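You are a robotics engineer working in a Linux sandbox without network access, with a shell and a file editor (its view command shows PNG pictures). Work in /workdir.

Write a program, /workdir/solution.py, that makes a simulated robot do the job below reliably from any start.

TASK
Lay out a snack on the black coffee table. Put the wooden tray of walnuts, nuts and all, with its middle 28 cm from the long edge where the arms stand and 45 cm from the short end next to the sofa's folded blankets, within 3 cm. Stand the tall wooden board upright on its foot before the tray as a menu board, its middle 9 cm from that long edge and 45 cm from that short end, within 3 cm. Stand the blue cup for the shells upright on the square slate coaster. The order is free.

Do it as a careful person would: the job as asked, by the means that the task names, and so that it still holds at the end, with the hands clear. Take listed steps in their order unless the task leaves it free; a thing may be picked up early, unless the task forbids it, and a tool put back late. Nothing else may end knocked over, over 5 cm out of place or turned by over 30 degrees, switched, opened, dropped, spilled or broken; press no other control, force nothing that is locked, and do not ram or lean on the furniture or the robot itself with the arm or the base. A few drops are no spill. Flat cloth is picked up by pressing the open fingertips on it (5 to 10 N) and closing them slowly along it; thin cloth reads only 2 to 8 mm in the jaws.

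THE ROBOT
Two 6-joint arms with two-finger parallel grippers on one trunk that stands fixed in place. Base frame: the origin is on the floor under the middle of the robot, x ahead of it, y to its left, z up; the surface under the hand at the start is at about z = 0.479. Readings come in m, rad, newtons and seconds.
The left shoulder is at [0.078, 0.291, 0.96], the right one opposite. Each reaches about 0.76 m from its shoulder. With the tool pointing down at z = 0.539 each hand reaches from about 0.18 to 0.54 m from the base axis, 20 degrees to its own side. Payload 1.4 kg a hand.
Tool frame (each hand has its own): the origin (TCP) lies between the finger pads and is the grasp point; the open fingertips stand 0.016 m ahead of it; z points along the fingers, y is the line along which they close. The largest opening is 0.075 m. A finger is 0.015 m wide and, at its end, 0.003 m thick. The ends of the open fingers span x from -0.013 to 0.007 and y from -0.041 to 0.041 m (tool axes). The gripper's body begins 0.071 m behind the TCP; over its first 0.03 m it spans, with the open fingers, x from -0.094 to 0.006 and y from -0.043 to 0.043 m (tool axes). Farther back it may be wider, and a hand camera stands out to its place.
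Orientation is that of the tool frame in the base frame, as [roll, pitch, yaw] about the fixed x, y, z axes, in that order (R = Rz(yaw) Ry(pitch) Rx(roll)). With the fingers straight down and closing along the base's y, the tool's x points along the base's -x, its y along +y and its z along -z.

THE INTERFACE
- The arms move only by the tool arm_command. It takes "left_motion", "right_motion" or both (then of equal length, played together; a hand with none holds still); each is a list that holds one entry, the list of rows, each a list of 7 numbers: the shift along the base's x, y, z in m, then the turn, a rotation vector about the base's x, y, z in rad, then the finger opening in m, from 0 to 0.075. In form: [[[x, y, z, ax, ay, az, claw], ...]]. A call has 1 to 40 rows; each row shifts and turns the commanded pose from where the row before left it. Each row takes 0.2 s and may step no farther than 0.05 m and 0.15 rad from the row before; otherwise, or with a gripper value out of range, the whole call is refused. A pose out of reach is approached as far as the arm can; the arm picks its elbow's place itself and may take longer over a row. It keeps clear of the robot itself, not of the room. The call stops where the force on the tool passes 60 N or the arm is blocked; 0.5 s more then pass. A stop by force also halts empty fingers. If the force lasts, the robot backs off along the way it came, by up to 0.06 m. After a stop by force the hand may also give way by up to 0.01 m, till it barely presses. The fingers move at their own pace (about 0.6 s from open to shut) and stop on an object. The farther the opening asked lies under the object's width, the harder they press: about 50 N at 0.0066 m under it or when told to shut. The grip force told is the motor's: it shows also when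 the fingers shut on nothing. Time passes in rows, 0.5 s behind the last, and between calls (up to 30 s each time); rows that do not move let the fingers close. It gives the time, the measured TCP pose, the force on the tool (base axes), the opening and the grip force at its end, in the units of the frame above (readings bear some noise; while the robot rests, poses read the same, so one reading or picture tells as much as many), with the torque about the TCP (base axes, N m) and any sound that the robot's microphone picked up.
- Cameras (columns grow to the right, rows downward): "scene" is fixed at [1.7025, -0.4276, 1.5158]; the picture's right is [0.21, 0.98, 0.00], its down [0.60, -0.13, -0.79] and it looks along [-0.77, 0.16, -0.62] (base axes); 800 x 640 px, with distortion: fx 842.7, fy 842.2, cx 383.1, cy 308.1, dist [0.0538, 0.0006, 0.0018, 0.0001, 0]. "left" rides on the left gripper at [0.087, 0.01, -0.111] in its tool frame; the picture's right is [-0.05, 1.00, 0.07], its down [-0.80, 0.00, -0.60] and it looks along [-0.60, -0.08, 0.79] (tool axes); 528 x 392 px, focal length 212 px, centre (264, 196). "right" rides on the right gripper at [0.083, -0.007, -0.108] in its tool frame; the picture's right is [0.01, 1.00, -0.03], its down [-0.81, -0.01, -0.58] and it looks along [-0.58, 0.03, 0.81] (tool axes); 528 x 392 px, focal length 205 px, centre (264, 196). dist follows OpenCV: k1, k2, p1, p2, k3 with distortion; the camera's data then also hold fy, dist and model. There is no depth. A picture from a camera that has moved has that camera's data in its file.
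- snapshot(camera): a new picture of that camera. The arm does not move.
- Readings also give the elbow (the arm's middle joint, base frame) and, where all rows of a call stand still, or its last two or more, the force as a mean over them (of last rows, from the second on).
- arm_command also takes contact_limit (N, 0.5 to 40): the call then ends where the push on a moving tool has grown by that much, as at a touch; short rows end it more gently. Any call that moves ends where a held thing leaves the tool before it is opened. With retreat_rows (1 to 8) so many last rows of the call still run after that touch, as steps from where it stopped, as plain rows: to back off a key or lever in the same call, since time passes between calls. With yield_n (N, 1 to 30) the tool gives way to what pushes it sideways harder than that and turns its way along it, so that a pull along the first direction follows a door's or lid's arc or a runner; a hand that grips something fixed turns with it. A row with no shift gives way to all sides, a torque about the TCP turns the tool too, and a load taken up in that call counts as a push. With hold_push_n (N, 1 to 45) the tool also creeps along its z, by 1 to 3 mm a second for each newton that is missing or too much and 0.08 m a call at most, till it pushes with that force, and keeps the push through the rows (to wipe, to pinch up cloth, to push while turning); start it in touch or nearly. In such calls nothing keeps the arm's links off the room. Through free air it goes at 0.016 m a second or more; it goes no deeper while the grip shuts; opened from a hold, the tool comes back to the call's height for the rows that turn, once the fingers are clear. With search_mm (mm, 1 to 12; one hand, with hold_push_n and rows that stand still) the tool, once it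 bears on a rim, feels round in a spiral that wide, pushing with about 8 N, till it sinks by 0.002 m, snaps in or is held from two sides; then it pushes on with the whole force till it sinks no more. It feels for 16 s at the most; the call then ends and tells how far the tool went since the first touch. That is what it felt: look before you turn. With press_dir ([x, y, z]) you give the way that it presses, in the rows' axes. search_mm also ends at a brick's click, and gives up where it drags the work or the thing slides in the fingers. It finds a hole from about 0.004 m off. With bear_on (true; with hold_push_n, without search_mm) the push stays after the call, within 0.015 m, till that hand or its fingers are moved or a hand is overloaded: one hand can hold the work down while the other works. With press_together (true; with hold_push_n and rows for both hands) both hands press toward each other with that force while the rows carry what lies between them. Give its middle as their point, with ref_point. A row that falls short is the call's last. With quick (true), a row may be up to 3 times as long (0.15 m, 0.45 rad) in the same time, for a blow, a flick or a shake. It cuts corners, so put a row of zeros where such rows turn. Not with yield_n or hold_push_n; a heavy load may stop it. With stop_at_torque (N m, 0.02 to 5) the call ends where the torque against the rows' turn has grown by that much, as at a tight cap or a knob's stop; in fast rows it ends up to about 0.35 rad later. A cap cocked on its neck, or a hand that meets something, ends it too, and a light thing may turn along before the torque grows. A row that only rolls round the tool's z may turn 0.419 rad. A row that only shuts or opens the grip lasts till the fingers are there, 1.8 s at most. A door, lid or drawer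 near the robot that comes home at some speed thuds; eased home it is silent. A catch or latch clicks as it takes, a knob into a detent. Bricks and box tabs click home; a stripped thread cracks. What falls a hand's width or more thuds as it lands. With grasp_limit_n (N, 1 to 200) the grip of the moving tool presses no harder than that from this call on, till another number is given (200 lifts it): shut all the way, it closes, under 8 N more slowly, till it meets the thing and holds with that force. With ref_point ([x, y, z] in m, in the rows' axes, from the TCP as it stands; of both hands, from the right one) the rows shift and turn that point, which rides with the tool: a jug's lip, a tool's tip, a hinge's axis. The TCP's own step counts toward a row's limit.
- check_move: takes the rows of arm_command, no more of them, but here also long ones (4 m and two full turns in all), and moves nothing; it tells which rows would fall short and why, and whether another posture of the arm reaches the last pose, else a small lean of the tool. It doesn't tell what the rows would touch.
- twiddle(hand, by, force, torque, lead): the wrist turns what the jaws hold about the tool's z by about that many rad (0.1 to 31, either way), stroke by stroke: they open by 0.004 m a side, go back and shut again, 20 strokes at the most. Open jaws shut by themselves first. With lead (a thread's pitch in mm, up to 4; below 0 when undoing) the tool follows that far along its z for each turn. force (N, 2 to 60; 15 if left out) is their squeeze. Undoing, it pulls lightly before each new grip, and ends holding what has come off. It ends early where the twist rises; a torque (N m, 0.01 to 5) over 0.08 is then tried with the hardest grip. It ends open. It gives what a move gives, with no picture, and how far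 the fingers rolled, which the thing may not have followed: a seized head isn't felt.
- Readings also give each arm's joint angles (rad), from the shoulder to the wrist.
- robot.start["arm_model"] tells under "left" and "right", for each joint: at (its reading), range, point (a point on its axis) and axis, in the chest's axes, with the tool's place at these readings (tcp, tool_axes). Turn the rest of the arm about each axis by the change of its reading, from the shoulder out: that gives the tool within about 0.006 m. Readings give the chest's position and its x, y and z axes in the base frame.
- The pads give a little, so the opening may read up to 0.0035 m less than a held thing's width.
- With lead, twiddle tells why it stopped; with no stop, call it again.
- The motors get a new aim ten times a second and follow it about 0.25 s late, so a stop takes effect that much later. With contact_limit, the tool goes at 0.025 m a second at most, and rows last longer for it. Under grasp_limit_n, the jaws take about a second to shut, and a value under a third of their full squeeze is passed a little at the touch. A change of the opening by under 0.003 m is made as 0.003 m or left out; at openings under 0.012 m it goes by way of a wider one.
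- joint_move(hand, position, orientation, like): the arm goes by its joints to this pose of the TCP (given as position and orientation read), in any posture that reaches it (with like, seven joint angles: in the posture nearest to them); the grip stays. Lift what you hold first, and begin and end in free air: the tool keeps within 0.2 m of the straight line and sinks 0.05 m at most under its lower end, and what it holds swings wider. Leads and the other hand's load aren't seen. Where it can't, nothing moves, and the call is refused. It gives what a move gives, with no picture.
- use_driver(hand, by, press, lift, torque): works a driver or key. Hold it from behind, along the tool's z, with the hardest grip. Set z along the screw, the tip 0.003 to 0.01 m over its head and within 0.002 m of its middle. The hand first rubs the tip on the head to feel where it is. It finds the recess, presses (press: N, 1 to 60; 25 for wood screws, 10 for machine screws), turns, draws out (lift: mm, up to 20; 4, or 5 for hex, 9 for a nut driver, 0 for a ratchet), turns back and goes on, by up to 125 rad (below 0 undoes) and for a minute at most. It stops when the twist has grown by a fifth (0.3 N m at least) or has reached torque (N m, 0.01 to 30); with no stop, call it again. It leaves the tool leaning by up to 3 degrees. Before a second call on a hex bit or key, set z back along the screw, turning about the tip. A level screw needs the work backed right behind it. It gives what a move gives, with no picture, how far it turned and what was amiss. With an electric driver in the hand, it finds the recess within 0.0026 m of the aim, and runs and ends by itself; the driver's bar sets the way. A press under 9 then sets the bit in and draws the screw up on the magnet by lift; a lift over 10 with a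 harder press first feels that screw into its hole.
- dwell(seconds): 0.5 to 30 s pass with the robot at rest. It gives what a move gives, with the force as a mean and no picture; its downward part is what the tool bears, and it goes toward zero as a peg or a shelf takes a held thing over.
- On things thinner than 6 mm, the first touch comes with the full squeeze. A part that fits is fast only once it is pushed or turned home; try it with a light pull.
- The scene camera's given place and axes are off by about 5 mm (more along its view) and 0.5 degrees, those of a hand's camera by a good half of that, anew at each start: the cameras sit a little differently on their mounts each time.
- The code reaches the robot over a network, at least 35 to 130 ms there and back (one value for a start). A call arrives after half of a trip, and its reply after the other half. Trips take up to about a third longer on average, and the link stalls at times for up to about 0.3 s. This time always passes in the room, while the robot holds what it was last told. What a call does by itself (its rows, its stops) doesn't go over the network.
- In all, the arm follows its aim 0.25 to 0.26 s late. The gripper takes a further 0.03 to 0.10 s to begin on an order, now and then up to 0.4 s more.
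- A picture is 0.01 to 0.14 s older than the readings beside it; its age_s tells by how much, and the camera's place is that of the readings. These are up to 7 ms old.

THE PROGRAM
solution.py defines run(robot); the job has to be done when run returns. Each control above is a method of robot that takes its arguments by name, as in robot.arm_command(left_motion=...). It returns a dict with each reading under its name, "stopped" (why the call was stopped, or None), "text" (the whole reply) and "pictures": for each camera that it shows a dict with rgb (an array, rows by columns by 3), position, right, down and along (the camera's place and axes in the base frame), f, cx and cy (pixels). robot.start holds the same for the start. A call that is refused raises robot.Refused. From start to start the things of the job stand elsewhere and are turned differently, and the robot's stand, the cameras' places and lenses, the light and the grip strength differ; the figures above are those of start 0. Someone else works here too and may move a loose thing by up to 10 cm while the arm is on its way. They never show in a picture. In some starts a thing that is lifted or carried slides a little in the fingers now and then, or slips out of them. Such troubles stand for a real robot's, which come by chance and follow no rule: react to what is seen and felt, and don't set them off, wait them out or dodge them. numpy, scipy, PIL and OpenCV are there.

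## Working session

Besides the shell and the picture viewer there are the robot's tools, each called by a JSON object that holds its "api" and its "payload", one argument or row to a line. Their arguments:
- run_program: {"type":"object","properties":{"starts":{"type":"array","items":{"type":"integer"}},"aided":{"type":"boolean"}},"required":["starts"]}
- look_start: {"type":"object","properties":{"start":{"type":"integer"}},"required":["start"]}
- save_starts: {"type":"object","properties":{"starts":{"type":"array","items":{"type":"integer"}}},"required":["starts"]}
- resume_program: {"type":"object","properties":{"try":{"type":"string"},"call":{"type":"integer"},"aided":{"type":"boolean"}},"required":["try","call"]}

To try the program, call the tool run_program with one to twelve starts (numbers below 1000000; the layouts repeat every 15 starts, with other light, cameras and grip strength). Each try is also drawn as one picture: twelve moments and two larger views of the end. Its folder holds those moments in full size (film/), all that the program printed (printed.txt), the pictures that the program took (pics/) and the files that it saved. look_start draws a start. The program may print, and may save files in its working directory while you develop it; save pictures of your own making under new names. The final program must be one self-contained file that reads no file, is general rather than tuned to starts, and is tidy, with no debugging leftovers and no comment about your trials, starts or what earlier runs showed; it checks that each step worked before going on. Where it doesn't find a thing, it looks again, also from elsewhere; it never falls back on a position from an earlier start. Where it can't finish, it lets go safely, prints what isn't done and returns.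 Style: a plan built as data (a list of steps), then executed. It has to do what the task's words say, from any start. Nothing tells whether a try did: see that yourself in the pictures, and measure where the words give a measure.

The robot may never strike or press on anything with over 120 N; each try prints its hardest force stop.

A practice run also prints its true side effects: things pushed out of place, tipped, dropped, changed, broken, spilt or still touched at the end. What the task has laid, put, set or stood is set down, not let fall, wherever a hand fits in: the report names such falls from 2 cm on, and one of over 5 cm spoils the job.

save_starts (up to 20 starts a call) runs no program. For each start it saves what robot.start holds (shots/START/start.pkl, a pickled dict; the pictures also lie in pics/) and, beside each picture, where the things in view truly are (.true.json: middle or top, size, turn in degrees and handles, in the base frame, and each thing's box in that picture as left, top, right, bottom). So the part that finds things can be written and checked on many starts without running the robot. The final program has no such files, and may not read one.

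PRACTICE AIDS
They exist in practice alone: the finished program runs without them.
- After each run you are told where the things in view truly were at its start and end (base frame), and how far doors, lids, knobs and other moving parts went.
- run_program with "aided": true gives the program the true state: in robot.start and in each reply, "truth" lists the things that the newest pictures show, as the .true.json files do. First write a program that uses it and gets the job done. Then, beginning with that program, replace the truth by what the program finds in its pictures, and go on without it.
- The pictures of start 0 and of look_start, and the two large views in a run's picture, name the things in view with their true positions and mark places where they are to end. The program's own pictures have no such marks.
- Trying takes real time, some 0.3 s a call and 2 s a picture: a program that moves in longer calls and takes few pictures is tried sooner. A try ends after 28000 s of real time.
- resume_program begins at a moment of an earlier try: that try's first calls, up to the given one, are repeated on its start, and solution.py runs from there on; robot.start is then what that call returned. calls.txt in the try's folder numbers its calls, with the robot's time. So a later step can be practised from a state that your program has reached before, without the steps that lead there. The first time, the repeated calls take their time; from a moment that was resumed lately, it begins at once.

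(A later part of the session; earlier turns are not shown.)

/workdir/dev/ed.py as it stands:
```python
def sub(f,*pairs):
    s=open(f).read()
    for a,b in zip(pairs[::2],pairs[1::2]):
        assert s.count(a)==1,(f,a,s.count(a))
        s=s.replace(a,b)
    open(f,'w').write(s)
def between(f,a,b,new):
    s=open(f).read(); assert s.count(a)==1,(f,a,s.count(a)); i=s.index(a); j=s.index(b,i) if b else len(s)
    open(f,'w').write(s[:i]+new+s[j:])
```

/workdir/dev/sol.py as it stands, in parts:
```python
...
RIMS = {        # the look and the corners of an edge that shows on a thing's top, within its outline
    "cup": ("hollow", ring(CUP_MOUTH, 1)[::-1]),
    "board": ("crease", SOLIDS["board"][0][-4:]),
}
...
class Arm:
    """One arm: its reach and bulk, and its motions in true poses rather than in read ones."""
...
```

```bash
cd /workdir
grep -v '  loc' runs/011_start12/dbg.txt | head -90 | cut -c1-170; cut -c1-150 runs/011_start12/moves.txt | sed -n 5,32p
```

```text
found box [182.9  22.3   0. ] [252.3 311.7  85.5] 0.478
found tray [-51.6 -89.    0. ] [149.9 199.9  30. ] 0.673
found board [-137.3  453.9    0. ] [ 79.7 214.  365.2] 0.64
found cup [-321.7 -176.1    0. ] [76.4 76.4 86.4] 0.51
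found coaster [-197.3  -53.7    0. ] [92.8 92.8  5.9] 0.662
STEP tray miss 243 V[4]
direct inf right 0
stopover 18.8
 plan tray right [-200.   140.9    0. ] True [-72.  -3.  26.] 32 [-6, 30]
  sight [-0.3 -3.8  0. ] 0.761 V[7]
  nuts 9 0.004 19.1
  sight [-0.2 -1.4  0.1] 0.589 V[9]
  miss [2.9 1.8 3.1]
  * shut t 37.2 w 5.6 est [-47.8 -91.8  19.1] tilt 0.8 TRUE [-45.  -94.3  15. ] tilt 0 low 0
  lift 5 [-5.8 -1.5 -4.6] [ 0.2  1.4 -0.4]
  held [-0.3  0.3  1.6] [-0.3 -0.2  0.3] 0.541 V[12]
  * watch t 39.8 w 5.6 est [-57.2 -98.6  26.3] tilt 1.8 TRUE [-57.6 -98.4  26. ] tilt 2 low 6
route [[-58.0, -99.0, 0.0], [-140.0, 1.0, -0.0], [-140.0, 1.0, -0.0], [-200.0, 141.0, -0.0]] 0.393 0.407
  * free t 47.5 w 21 est [-111.1   -3.6   15. ] tilt 0.0 TRUE [-107.4  -34.5   19. ] tilt 2 low 0
## tray: the right arm stopped in row 12 (right hand): the held thing left the tool; the commanded pose is now the measured one; looking again
STEP tray miss 182 V[13]
direct inf right 0
stopover 15.1
 plan tray right [-200.   117.1    0. ] True [-72.  -3.  26.] 26 [37, 31]
  sight [ 0.2 -0.1 -0. ] 0.751 V[16]
  nuts 10 -2.08e-17 24
  sight [ 0.1  0.5 -0. ] 0.747 V[18]
  miss [14.2  5.6  6.3]
  * shut t 73.6 w 5.6 est [-99.7 -17.5  23.4] tilt 2.7 TRUE [-94.1 -26.3  21. ] tilt 1 low 5
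  lift 5 [-9.9 -5.1 -9.3] [ 0.5  1.9 -0.3]
  lift 6.92 [-3.1 -2.7 -2.9] [ 0.5  1.2 -0.3]
  held [-0.3 -0.3  2.7] [-0.5 -0.   0. ] 0.579 V[21]
  * watch t 77.8 w 5.6 est [-105.3  -34.1   33.6] tilt 1.9 TRUE [-108.6  -32.6   33. ] tilt 3 low 11
route [[-106.0, -34.0, -2.0], [-160.0, 16.0, -0.0], [-160.0, 16.0, -0.0], [-200.0, 117.0, -0.0]] 0.262 0.284
lost coaster 0.0923 0.661
found coaster [166.7 347.9   0. ] [92.8 92.8  5.9] 0.475
  held [ -2.   -6.  -16.4] [-9.1  5.6  0.1] 0.559 V[24]
  * watch t 81 w 5.3 est [-142.    20.4   31.4] tilt 7.5 TRUE [-144.8   14.4   19. ] tilt 3 low 0
route [[-143.0, 18.0, -0.0], [-143.0, 18.0, -0.0], [-143.0, 18.0, 0.0], [-200.0, 117.0, 0.0]] 0.135 0.139
  * free t 91 w 21 est [-176.  138.   15.] tilt 0.0 TRUE [-173.9  106.2   18. ] tilt 2 low 0
## tray: the right arm stopped in row 14 (right hand): the held thing left the tool; the commanded pose is now the measured one; looking again
STEP tray miss 106 V[25]
direct 6.22 left 1
stopover 12.7
 plan tray left [-90. 153.   0.] False [-72.   3.  26.] 32 [48, 0]
  sight [0.5 1.2 0.7] 0.619 V[28]
  nuts 5 -2.08e-17 24
  sight [-0.  -0.8  0.3] 0.577 V[30]
  miss [-0.3 -1.3  0.3]
  * shut t 117 w 5.6 est [-176.1  113.2   16.2] tilt 0.3 TRUE [-173.9  106.2   18. ] tilt 2 low 0
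  lift 5 [-2.6  0.7 -5.7] [0.3 0.8 0.3]
  * free t 124 w 21 est [-157.2  105.1   15. ] tilt 0.0 TRUE [-166.8  104.9   18. ] tilt 2 low 0
## tray: the left arm stopped in row 1 (left hand): the held thing left the tool; the commanded pose is now the measured one; looking again
STEP tray miss 101 V[31]
direct 7.03 left 1
stopover 14.6
 plan tray left [-90. 153.   0.] False [-72.1   3.   26.1] 32 [46, 0]
  sight [0.3 1.1 0.6] 0.617 V[34]
  nuts 6 -2.08e-17 24
  sight [-0.7 -7.   0.5] 0.572 V[36]
  miss [-0.6  0.4  1. ]
  * shut t 150 w 5.6 est [-169.9  105.8   16.5] tilt 0.5 TRUE [-165.7  104.    18. ] tilt 2 low 0
  lift 5 [ -7.6   4.3 -11.7] [0.5 2.  0.8]
  lift 7.3 [-0.3 -0.1 -5.5] [0.  1.1 0.8]
  lift 8.39 [ 4.7 -3.4 -1.4] [-0.4  0.4  0.8]
  held [ 0.1  0.9 -0.1] [-1.6 -0.7 -0.4] 0.536 V[39]
  * watch t 154 w 5.6 est [-163.5  103.5   31.3] tilt 1.6 TRUE [-163.5  102.1   32. ] tilt 2 low 13
route [[-164.0, 103.0, 2.0], [-164.0, 103.0, 2.0], [-164.0, 103.0, -0.0], [-90.0, 153.0, -0.0]] 0.112 0.167
  held [-0.1  0.2 -0.2] [-0.2  0.  -0. ] 0.468 V[42]
  * watch t 158 w 5.6 est [-68.  145.1  58.3] tilt 2.9 TRUE [-69.6 141.5  54. ] tilt 1 low 36
route [[-67.0, 145.0, 1.0], [-120.0, 145.0, 0.0], [-120.0, 145.0, 0.0], [-90.0, 153.0, 0.0]] 0.105 0.268
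  held [0.1 0.6 0.5] [ 0.4  0.5 -0.1] 0.489 V[45]
  * watch t 163 w 5.6 est [-113.2  145.9   26.3] tilt 2.0 TRUE [-115.1  145.5   26. ] tilt 2 low 8
  held [-0.1  0.1 -0.2] [-0.3 -0.1  0. ] 0.478 V[48]
  * watch t 166 w 5.6 est [-69.9 145.9  58. ] tilt 3.3 TRUE [-72.8 143.2  53. ] tilt 2 low 34
route [[-69.0, 146.0, 1.0], [-120.0, 146.0, 0.0], [-120.0, 146.0, 0.0], [-90.0, 153.0, 0.0]] 0.103 0.243
  held [0.  0.3 0.5] [ 0.4  0.5 -0.1] 0.49 V[51]
  * watch t 171 w 5.6 est [-111.   145.8   29.4] tilt 1.5 TRUE [-114.1  145.6   28. ] tilt 1 low 11
  held [-0.  -0.5 -0.3] [-0.2 -0.3  0. ] 0.488 V[54]
  * watch t 174 w 5.6 est [-74.6 146.2  53.2] tilt 2.5 TRUE [-76.7 142.9  48. ] tilt 2 low 30
  * low t 177 w 5.6 est [-87.4 152.3  25.7] tilt 0.9 TRUE [-90.4 149.7  21. ] tilt 1 low 4
  feel [ 3.9 -2.1  1.5] 0 [2.1, 0.1, 4.0]
  * set t 184 w 5.6 est [-85.  151.5  18.5] tilt 1.0 TRUE [-86.4 150.   15. ] tilt 0 low 0
  * free t 188 w 20.6 est [-84.8 151.4  15.1] tilt 0.0 TRUE [-91.5 150.6  15. ] tilt 0 low 0
STEP tray miss 14.5 V[55]
STEP cup miss 716 V[56]
direct inf right 0
stopover inf
direct inf right 0
stopover inf
27.9 right n31 read-cmd [ 3.6 -0.2  4.2] [-0.3 -0.5 -0.2] lee 26 F [-10.4, 0.0, 4.8] w 21.3 | 
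30.5 right n6 read-cmd [ 2.9 -3.6  4.1] [-0.4 -0.2 -0. ] lee 16 F [-6.8, -0.3, 5.0] w 21.3 | 
32.3 right n4 read-cmd [ 5.1 -3.4  5.2] [-0.1 -0.7  0.2] lee 15 F [-9.9, -1.0, 7.4] w 21.3 | 
34.5 right n6 read-cmd [ 8.  -1.5  8.5] [ 0.2 -0.5 -0.2] lee 4 F [-7.6, -1.6, 7.6] w 21.0 | 
35.4 right n1 read-cmd [10.9  0.3 11.6] [ 0.5 -0.9 -0.4] lee 4 F [0.8, -0.3, 3.4] w 21.0 | 
37.2 right n4 read-cmd [11.6  0.6 11.7] [ 0.8 -1.1 -0.3] lee 4 F [-0.6, 0.3, 3.3] w 5.6 | 
39.8 right n10 read-cmd [-30.5  -6.6 -24.9] [-0.9  5.2 -0.4] lee 10 F [5.9, -0.6, -9.2] w 5.6 | 
44.1 right n14 read-cmd [  4.5 -19.4  -6.3] [-0.2  0.9  0.2] lee 55 F [-0.2, 0.0, 0.0] w 0.0 | 
45.7 right n4 read-cmd [-5.5 -4.4 -6.4] [-0.1  1.   0. ] lee 54 F [-0.4, -0.1, 0.5] w 21.0 | 
47.5 right n6 read-cmd [ -8.3  -5.1 -12.7] [-0.3  1.  -0.1] lee 74 F [3.6, 1.9, -5.0] w 21.0 | 
54.6 right n32 read-cmd [-4.1 -0.8 -5.3] [ 0.5 -0.8  0.2] lee 57 F [-1.8, 6.6, -3.1] w 21.0 | 
64.6 right n33 read-cmd [-2.9 -2.2 -1. ] [ 0.   0.3 -0.1] lee 71 F [-4.8, -1.7, 3.4] w 21.0 | 
67.3 right n6 read-cmd [-3.  -1.1 -0.5] [ 0.5 -0.1  0. ] lee 40 F [-5.0, -1.0, 4.0] w 21.0 | 
68.9 right n4 read-cmd [-3.4 -0.5 -0.7] [ 0.6  0.2 -0.1] lee 34 F [-2.6, -0.6, 4.3] w 21.0 | 
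70.8 right n5 read-cmd [7.1 3.7 7. ] [ 1.  -0.8  0.2] lee 22 F [-7.1, -1.4, 8.4] w 21.0 | 
72.2 right n4 read-cmd [21.3  9.2 13.3] [ 2.2 -3.3  0.4] lee 25 F [3.5, 1.5, 3.3] w 21.0 | 
73.6 right n4 read-cmd [18.8 10.6 13.3] [ 2.9 -2.7  0.1] lee 25 F [-0.3, -0.4, 5.4] w 5.6 | 
76.3 right n10 read-cmd [-32.7 -13.8 -27.3] [-0.9  5.2 -0.3] lee 30 F [0.5, -0.5, -4.6] w 5.6 | 
77.8 right n4 read-cmd [-34.7 -14.8 -27.8] [-1.3  5.8 -0.3] lee 29 F [-7.2, -2.9, 0.2] w 5.6 | 
81.0 right n9 read-cmd [ -9.6  -9.5 -12. ] [-0.4  1.7 -0.1] lee 53 F [3.8, 1.3, -3.6] w 5.3 | 
83.4 right n4 read-cmd [-13.   -6.7 -13.2] [-1.1  1.9  0. ] lee 56 F [2.9, 1.5, -3.9] w 5.3 | 
84.2 right n1 read-cmd [-15.2  -7.6 -14.2] [-0.9  2.4  0.1] lee 57 F [2.9, 2.8, -1.7] w 5.3 | 
87.8 right n14 read-cmd [-5.3 -9.2 -6.6] [-0.4  1.3  0.5] lee 54 F [0.7, -0.4, -1.2] w 0.0 | 
89.4 right n4 read-cmd [-7.9 -4.  -6.4] [-0.3  1.4  0.5] lee 55 F [-0.2, 0.5, -0.1] w 21.0 | 
91.0 right n5 read-cmd [ -9.3  -6.6 -13.6] [-0.6  1.3  0.2] lee 67 F [2.3, 3.0, -3.7] w 21.0 | 
98.5 right n34 read-cmd [-7.7 -1.1 -7.2] [ 1.2 -1.4  0.1] lee 61 F [-1.9, 5.0, -1.2] w 21.0 | 
109.0 left n33 read-cmd [ 1.7 -3.   4.1] [-0.1 -0.9  0.3] lee 80 F [-3.3, 2.2, 4.0] w 20.6 | 
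111.6 left n6 read-cmd [ 3.  -1.4  4.4] [-0.2 -0.4 -0.1] lee 61 F [-2.5, 2.1, 3.6] w 20.6 | 
```

View /workdir/runs/011_start12/film.png

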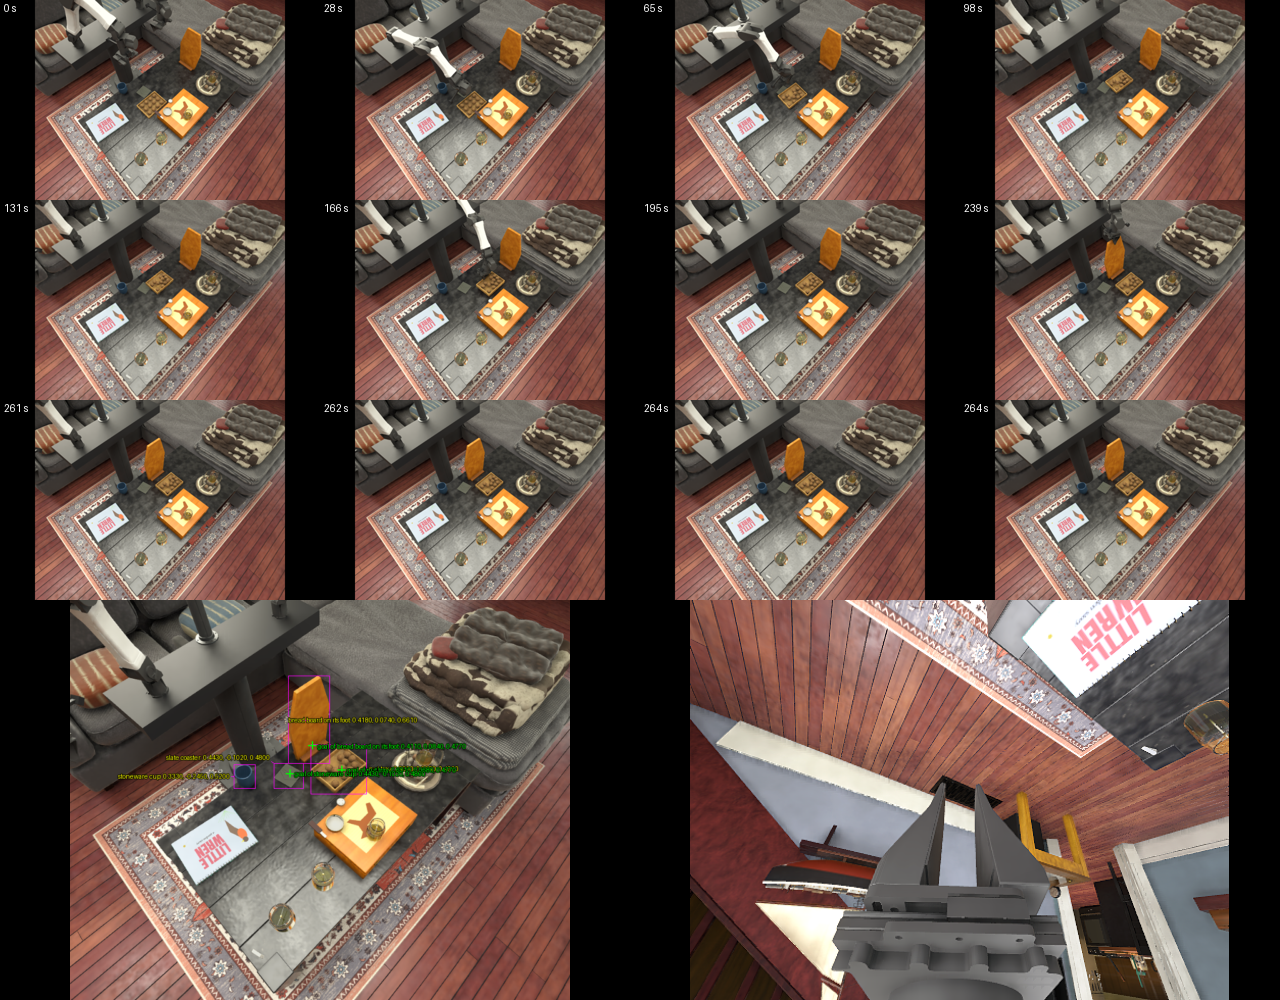

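```bash
cd /workdir; wc -l dev/p*.py dev/debug.py; cat dev/build.sh
```

```text
   92 dev/p1_base.py
  285 dev/p2_view.py
  243 dev/p3_things.py
  262 dev/p4_arm.py
  128 dev/p5_room.py
  178 dev/p6_plan.py
  311 dev/p7_do.py
   36 dev/debug.py
 1535 total
cd /workdir/dev; cat p[0-9]_*.py debug.py > sol.py
cat p[0-9]_*.py | grep -v '#DBG' > final.py
[ "$1" = dbg ] && cp sol.py ../solution.py
[ "$1" = final ] && cp final.py ../solution.py
python3 -c "import ast;ast.parse(open('sol.py').read());ast.parse(open('final.py').read())"
```

```bash
cd /workdir; cat dev/p1_base.py dev/p4_arm.py
```

```text
"""Lays out a snack on the coffee table: the nut tray, the menu board and the cup for the shells.

The scene camera finds the table and the things on it by fitting their outlines. The hand cameras
tell where the fingers truly are before each grasp and each set-down.
"""
import contextlib
import copy
import itertools
from dataclasses import dataclass, replace

import cv2
import numpy as np
from scipy import ndimage
from scipy.spatial.transform import Rotation

UP = np.array([0.0, 0.0, 1.0])
DEG = np.pi / 180

TABLE_HALF = np.array([0.355, 0.6])     # half the top, across and along
TABLE_SEAMS = (-0.1775, 0.0, 0.1775)    # joints between its planks
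LEG_OVERHANG = 0.003                    # the legs' tops stand out beyond the planks
TABLE_Z_ROUGHLY = 0.48


# ---------------------------------------------------------------- geometry

def turn(vector):
    return Rotation.from_rotvec(vector).as_matrix()


def turn_vector(matrix):
    return Rotation.from_matrix(matrix).as_rotvec()


def wrap(angle, period=2 * np.pi):
    return (angle + period / 2) % period - period / 2


def ramp(value, low, high):
    return np.clip((value - low) / (high - low), 0.0, 1.0)


def length(vectors):
    return np.linalg.norm(vectors, axis=-1)


class Pose:
    """A rigid motion. `pose(points)` maps points out of its frame, `a @ b` chains two."""

    def __init__(self, pos=(0.0, 0.0, 0.0), rot=np.eye(3)):
        self.pos = np.array(pos, float)
        self.rot = np.array(rot, float)

    @staticmethod
    def level(x, y, z, yaw):
        return Pose((x, y, z), turn(UP * yaw))

    def __call__(self, points):
        return np.asarray(points) @ self.rot.T + self.pos

    def __matmul__(self, other):
        return Pose(self(other.pos), self.rot @ other.rot)

    def inverse(self):
        return Pose(-self.pos @ self.rot, self.rot.T)

    def shifted(self, by):
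        return Pose(self.pos + by, self.rot)

    def toward(self, other, share):
        rot = turn(share * turn_vector(other.rot @ self.rot.T)) @ self.rot
        return Pose(self.pos + share * (other.pos - self.pos), rot)

    def gap(self, other):
        """Distance and angle to another pose."""
        return length(other.pos - self.pos), length(turn_vector(other.rot @ self.rot.T))

    @property
    def yaw(self):
        return np.arctan2(self.rot[1, 0], self.rot[0, 0])

    @property
    def tilt(self):
        return np.arccos(np.clip(self.rot[2, 2], -1, 1))


def nudge(six, pivot):
    """The motion that turns by six[3:] about the pivot and then shifts by six[:3]."""
    rot = turn(six[3:6])
    return Pose(pivot - rot @ pivot + six[:3], rot)


# ---------------------------------------------------------------- the arms

FINGERS_DOWN = np.diag([-1.0, 1.0, -1.0])
WIDE_OPEN = 0.075
JOINTS = [0, 1, 3, 4, 5, 6]             # the third of the seven readings is not a joint
STIFFNESS = (80.0, 80.0, 25.0, 25.0)    # N m per rad: shoulder, elbow, wrist pitch, wrist yaw
TRAVEL_HEIGHT = TABLE_Z_ROUGHLY + 0.48  # above everything on the table
PARKING_BEARING = 65 * DEG
FINGER_CORNERS = np.array([(5, 0, 14), (12, 0, -55), (5, 4, 14), (7.6, 6, -12), (12, 19, -55),
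                           (-8, 0, 12), (-36, 0, -30), (12, 20, -67), (12, 0, -67)]) / 1000
FINGER_EDGES = ((0, 1), (2, 3), (3, 4), (5, 6), (7, 8))


class Trouble(Exception):
    """A step did not work out as planned."""


def pointing(heading, pitch):
    """Tool axes with the fingers down, the camera behind the heading and the tips swung ahead by pitch."""
    return turn(UP * heading) @ turn((0, -pitch, 0)) @ FINGERS_DOWN


def gripper_solids(opening):
    """Convex parts that enclose the gripper, in the tool frame."""
    def tapered(*levels):
        return np.array([(x, y, z) for z, xs, ys in levels for x in xs for y in ys])

    inner, outer = opening / 2 - 0.0015, opening / 2 + 0.022
    finger = tapered((0.017, (-0.012, 0.007), (inner, inner + 0.006)), (-0.06, (-0.07, 0.014), (inner, outer)))
    slides = tapered(*((z, (-0.095, 0.014), (-max(outer, 0.046), max(outer, 0.046))) for z in (-0.062, -0.08)))
    body = tapered(*((z, (-0.095, 0.006), (-0.045, 0.045)) for z in (-0.07, -0.14)))
    return [finger, finger * (1, -1, 1), slides, body]


class Arm:
    """One arm: its reach and bulk, and its motions in true poses rather than in read ones."""

    def __init__(self, robot, side):
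        self.robot, self.side = robot, side
        self._learn_links(robot.start)
        self.note(robot.start)
        self.command, self.opening = self.read, WIDE_OPEN
        self.error = np.zeros(6)        # shift and turn from the read pose of the tool to the true one
        self.load, self.load_at = 0.0, np.zeros(3)      # weight carried, and where in the tool frame
        self.may_lean = 0.0
        picture = robot.start["pictures"][side]
        self.mount = self.read.inverse() @ View(picture).pose
        self.mount_places = []
        self.first_view = self.look(picture)

    def _learn_links(self, start):
        model = start["arm_model"][self.side]
        points = np.array(model["point"])[JOINTS]
        tcp, axes = np.array(model["tcp"]), np.array(model["tool_axes"])
        self.limits = np.array(model["range"])[JOINTS]
        self.hub = np.array([*points[0, :2], points[1, 2]]) + start["chest position"]
        self.shoulder_offset = length(points[1, :2] - points[0, :2])
        self.upper, self.fore = length(np.diff(points[1:4], axis=0))
        self.wrist = np.array([(points[5] - tcp) @ axes[0], 0, (points[4] - tcp) @ axes[2]])
        self.neck = abs((points[4] - points[3]) @ axes[2])

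    def _aim_camera(self, view):
        """Corrects the camera's place on the hand by where the picture shows the fingers."""
        finger = FINGER_CORNERS + (0, self.width / 2, 0)
        corners = np.vstack([finger, finger * (1, -1, 1)])
        edges = [Edge(a + first, b + first, "crease") for first in (0, len(finger)) for a, b in FINGER_EDGES]
        shift, evidence, _ = fit_edges(view.moved(self.mount @ view.pose.inverse()), lambda x: corners - x,
                                       lambda x: edges, [0.003] * 3, (10, 5, 3, 2))
        if evidence > 0.25:
            self.mount_places.append(self.mount.pos + shift)
            self.mount = Pose(np.median(self.mount_places, axis=0), self.mount.rot)

    def note(self, reply):
        orientation = Rotation.from_euler("xyz", reply[f"{self.side}_orientation"])
        self.read = Pose(reply[f"{self.side}_position"], orientation.as_matrix())
        self.width = reply[f"{self.side}_grip_width"]

    @property
    def tool(self):
        """Where the tool truly is."""
        return nudge(self.error, self.read.pos) @ self.read

    def reading(self, tool):
        """What the pose reads when the tool truly is there."""
        return nudge(-self.error, tool.pos) @ tool

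    def posture(self, tool):
        """For a tool pose: the leeway left to the arm (m; below 0 it is out of reach) and its joints' places."""
        wrist = tool(self.wrist)
        out = (wrist - self.hub) * (1, 1, 0)
        out /= length(out)
        across = np.cross(UP, out)
        ahead = tool.rot[:, 2] - across * (tool.rot[:, 2] @ across)
        ahead /= length(ahead)
        back = np.cross(across, ahead)
        shoulder, knuckle = self.hub + self.shoulder_offset * out, wrist - self.neck * ahead
        way = knuckle - shoulder
        span = min(length(way), self.upper + self.fore - 1e-4)
        lift = np.arctan2(way @ out, way[2]) - np.arccos(
            np.clip((self.upper ** 2 + span ** 2 - self.fore ** 2) / (2 * self.upper * span), -1, 1))
        elbow = shoulder + self.upper * (np.sin(lift) * out + np.cos(lift) * UP)
        bend = np.arctan2(np.cross(knuckle - elbow, ahead) @ across, (knuckle - elbow) @ ahead)
        roll = np.arccos(np.clip(back @ tool.rot[:, 0], -1, 1))
        angles_left = (self.limits[1, 1] - lift, self.limits[3, 1] - abs(bend - 0.24), self.limits[5, 1] - roll)
        leeway = min(self.upper + self.fore - length(way), 0.1 * min(angles_left))
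        return leeway, (shoulder, elbow, knuckle, wrist, wrist - 0.055 * back)

    def bulk(self, tool, opening):
        """Balls (x, y, z, radius) that fill the arm at a tool pose; the last two are the fingertips."""
        _, (shoulder, elbow, knuckle, wrist, motor) = self.posture(tool)
        half = opening / 2
        groups = [
            (np.linspace(shoulder, elbow, 5), 0.05),
            (np.linspace(elbow, knuckle, 8), 0.04),
            ([wrist, motor, tool((-0.044, 0, -0.11))], 0.042),
            (tool([self.mount.pos + (0.008, 0, -0.01)]), 0.025),
            (tool(np.linspace((0, 0, -0.12), self.mount.pos, 4)), 0.012),
            (tool([(x, y * max(half + 0.012, 0.033), -0.076) for x in (-0.084, -0.044, -0.002)
                   for y in (-1, -0.5, 0, 0.5, 1)]), 0.016),
            (tool([(x, y * (half + 0.005), -0.035) for x in (-0.032, 0) for y in (-1, 1)]), 0.011),
            (tool([(-0.003, y * (half + 0.002), 0.008) for y in (-1, 1)]), 0.009),
        ]
        return np.array([(*point, radius) for points, radius in groups for point in points])

    def solids(self, own_camera):
        """Convex solids that hide the room from this arm's own camera, or from another one."""
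        if own_camera:
            return [self.tool(solid) for solid in gripper_solids(self.width)]
        ball = np.vstack([ring(1, 0, 8), ring(0.6, 0.85, 8), ring(0.6, -0.85, 8)])
        return [row[:3] + (row[3] + 0.006) * ball for row in self.bulk(self.tool, self.width)]

    def look(self, picture=None):
        view = View(picture or self.robot.snapshot(camera=self.side)["pictures"][self.side])
        if self.opening and len(self.mount_places) < 7:
            self._aim_camera(view)
        view.pose = self.tool @ self.mount
        return view.without(self.solids(own_camera=True))

    def sag(self, tool):
        """Shift and turn of the tool for each newton that it carries."""
        _, (shoulder, elbow, knuckle, wrist, motor) = self.posture(tool)
        across = np.cross(UP, shoulder - self.hub)
        sag = np.zeros(6)
        for joint, axis, stiffness in zip((shoulder, elbow, knuckle, wrist), [across] * 3 + [motor - wrist], STIFFNESS):
            axis = axis / length(axis)
            give = axis * (np.cross(tool(self.load_at) - joint, -UP) @ axis) / stiffness
            sag += np.r_[np.cross(give, tool.pos - joint), give]
        return sag

    def _send(self, rows, openings=None, **options):
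        openings = [self.opening] * len(rows) if openings is None else openings
        rows = [[*map(float, row), float(opening)] for row, opening in zip(rows, openings)]
        reply = self.robot.arm_command(**{f"{self.side}_motion": [rows]}, **options)
        self.note(reply)
        self.reply = reply; dbg_call(self, rows, reply) #DBG
        return reply["stopped"] or ("is out of reach" if "out of reach" in reply["text"] else None)

    def _command_for(self, pose):
        read = self.reading(pose)
        return nudge(-self.load * self.sag(read), read.pos) @ read

    def leaning(self, pose, most):
        """The pose with the fingertips swung outward along their closing line as far as reach demands."""
        closing = pose.rot[:, 1] * (1, 1, 0)
        axis = np.cross(closing, UP) / length(closing) * np.sign(closing @ (pose.pos - self.hub))
        for angle in np.arange(0, most + DEG / 4, DEG / 2):
            leant = Pose(pose.pos, turn(angle * axis) @ pose.rot)
            if self.posture(leant)[0] > 0.004:
                break
        return leant

    def _within_reach(self, pose):
        """The pose, leant as far as allowed and then drawn in by as much as the arm is too short for it."""
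        pose = self.leaning(pose, self.may_lean)
        _, (shoulder, _, knuckle, _, _) = self.posture(pose)
        out = (knuckle - shoulder) * (1, 1, 0)
        farthest = np.sqrt(max((self.upper + self.fore - 0.001) ** 2 - (knuckle - shoulder)[2] ** 2, 0))
        return pose.shifted(out * min(0, farthest / length(out) - 1))

    def _follow(self, legs, speed, **options):
        """Runs through legs of commanded poses, easing into and out of each. Raises Trouble if stopped."""
        poses = [self.command]
        for leg in legs:
            knots = [poses[-1], *leg]
            distance, angle = np.sum([a.gap(b) for a, b in zip(knots, leg)], axis=0)
            count = int(np.ceil(max(distance / (0.2 * speed), angle / min(0.13, 1.2 * speed), 0.1)))
            steps = np.ones(count) if count < 2 else np.r_[0.3, 0.7, np.ones(count - 2), 0.7, 0.3]
            for place in len(leg) * np.cumsum(steps) / steps.sum():
                knot = min(int(place), len(leg) - 1)
                poses.append(self._within_reach(knots[knot].toward(leg[knot], place - knot)))
        for begin in range(0, len(poses) - 1, 40):
            part = poses[begin:begin + 41]
            stopped = self._send([[*(b.pos - a.pos), *turn_vector(b.rot @ a.rot.T)]
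                                  for a, b in zip(part, part[1:])], **options)
            self.command = part[-1]
            if stopped:
                way = [a.toward(b, share) for a, b in zip(part, part[1:]) for share in np.linspace(0, 1, 11)]
                self.command = min(way, key=lambda pose: np.dot(pose.gap(self.read), (1, 0.1)))
                raise Trouble(f"the {self.side} arm {stopped}")

    def move(self, *poses, speed=0.2, **options):
        """Takes the tool along straight lines through the true poses."""
        self._follow([[self._command_for(pose)] for pose in poses], speed, **options)

    def glide(self, poses, speed):
        """Takes the tool along a curve of evenly spaced true poses."""
        self._follow([[self._command_for(pose) for pose in poses]], speed)

    def edge_to(self, pose, speed=0.05, share=1.0, **options):
        """Moves by what the tool lacks of the pose, which keeps the allowance for the joints' friction."""
        tool = self.tool
        aim = tool.toward(pose, share)
        goal = Pose(self.command.pos + aim.pos - tool.pos, aim.rot @ tool.rot.T @ self.command.rot)
        self._follow([[goal]], speed, **options)

    def settle(self, pose, within, tries=3):
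        for _ in range(tries):
            miss = (pose.pos - self.tool.pos) * (1, 1, 0.5)
            if length(miss) < within and self.tool.gap(pose)[1] < 1.2 * DEG:
                return
            if self.command.gap(self._command_for(self.tool))[0] > 0.04:
                raise Trouble(f"the {self.side} arm falls short of its aim")
            self.edge_to(pose, share=0.75)

    def grip(self, opening):
        """Opens or shuts the fingers a little at a time."""
        count = int(np.clip(abs(opening - self.width) / 0.005, 1, 8))
        openings = np.r_[np.linspace(self.width, opening, count + 1)[1:], opening, opening]
        self.opening = opening
        openings = np.clip(openings[(openings > 0.012) | (openings == opening)], 0, WIDE_OPEN)
        self._send(np.zeros((len(openings), 6)), openings)

    def bearing(self, tool):
        way = tool.pos - self.hub
        return np.arctan2(way[1], way[0])

    def aloft(self, bearing):
        """The pose in which the hand travels at this bearing from the shoulder."""
        place = self.hub[:2] + 0.37 * np.array([np.cos(bearing), np.sin(bearing)])
        return Pose((*place, TRAVEL_HEIGHT), pointing(bearing, 20 * DEG))

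    def swing(self, bearing, *then):
        """Draws the hand up, swings it round to the bearing and goes on through further poses."""
        first = self.bearing(self.tool)
        bearings = np.linspace(first, bearing, 2 + int(abs(bearing - first) / (60 * DEG)))
        self.move(*map(self.aloft, bearings), *then)
        distance, angle = self.command.gap(self.read)
        if distance > 0.016 or angle > 3 * DEG:     # a stop has shifted the robot's own commanded pose
            dbg('RESYNC', distance, angle / DEG) #DBG
            aim, self.command = self.command, self.read
            self._follow([[aim]], 0.1)

    def rise(self, height):
        if self.tool.pos[2] < height:
            self.move(Pose((*self.tool.pos[:2], height), self.tool.rot), speed=0.08)

    def park(self):
        bearing = PARKING_BEARING * np.sign(self.hub[1])
        if self.tool.gap(self.aloft(bearing))[0] > 0.05:
            self.swing(bearing)
```

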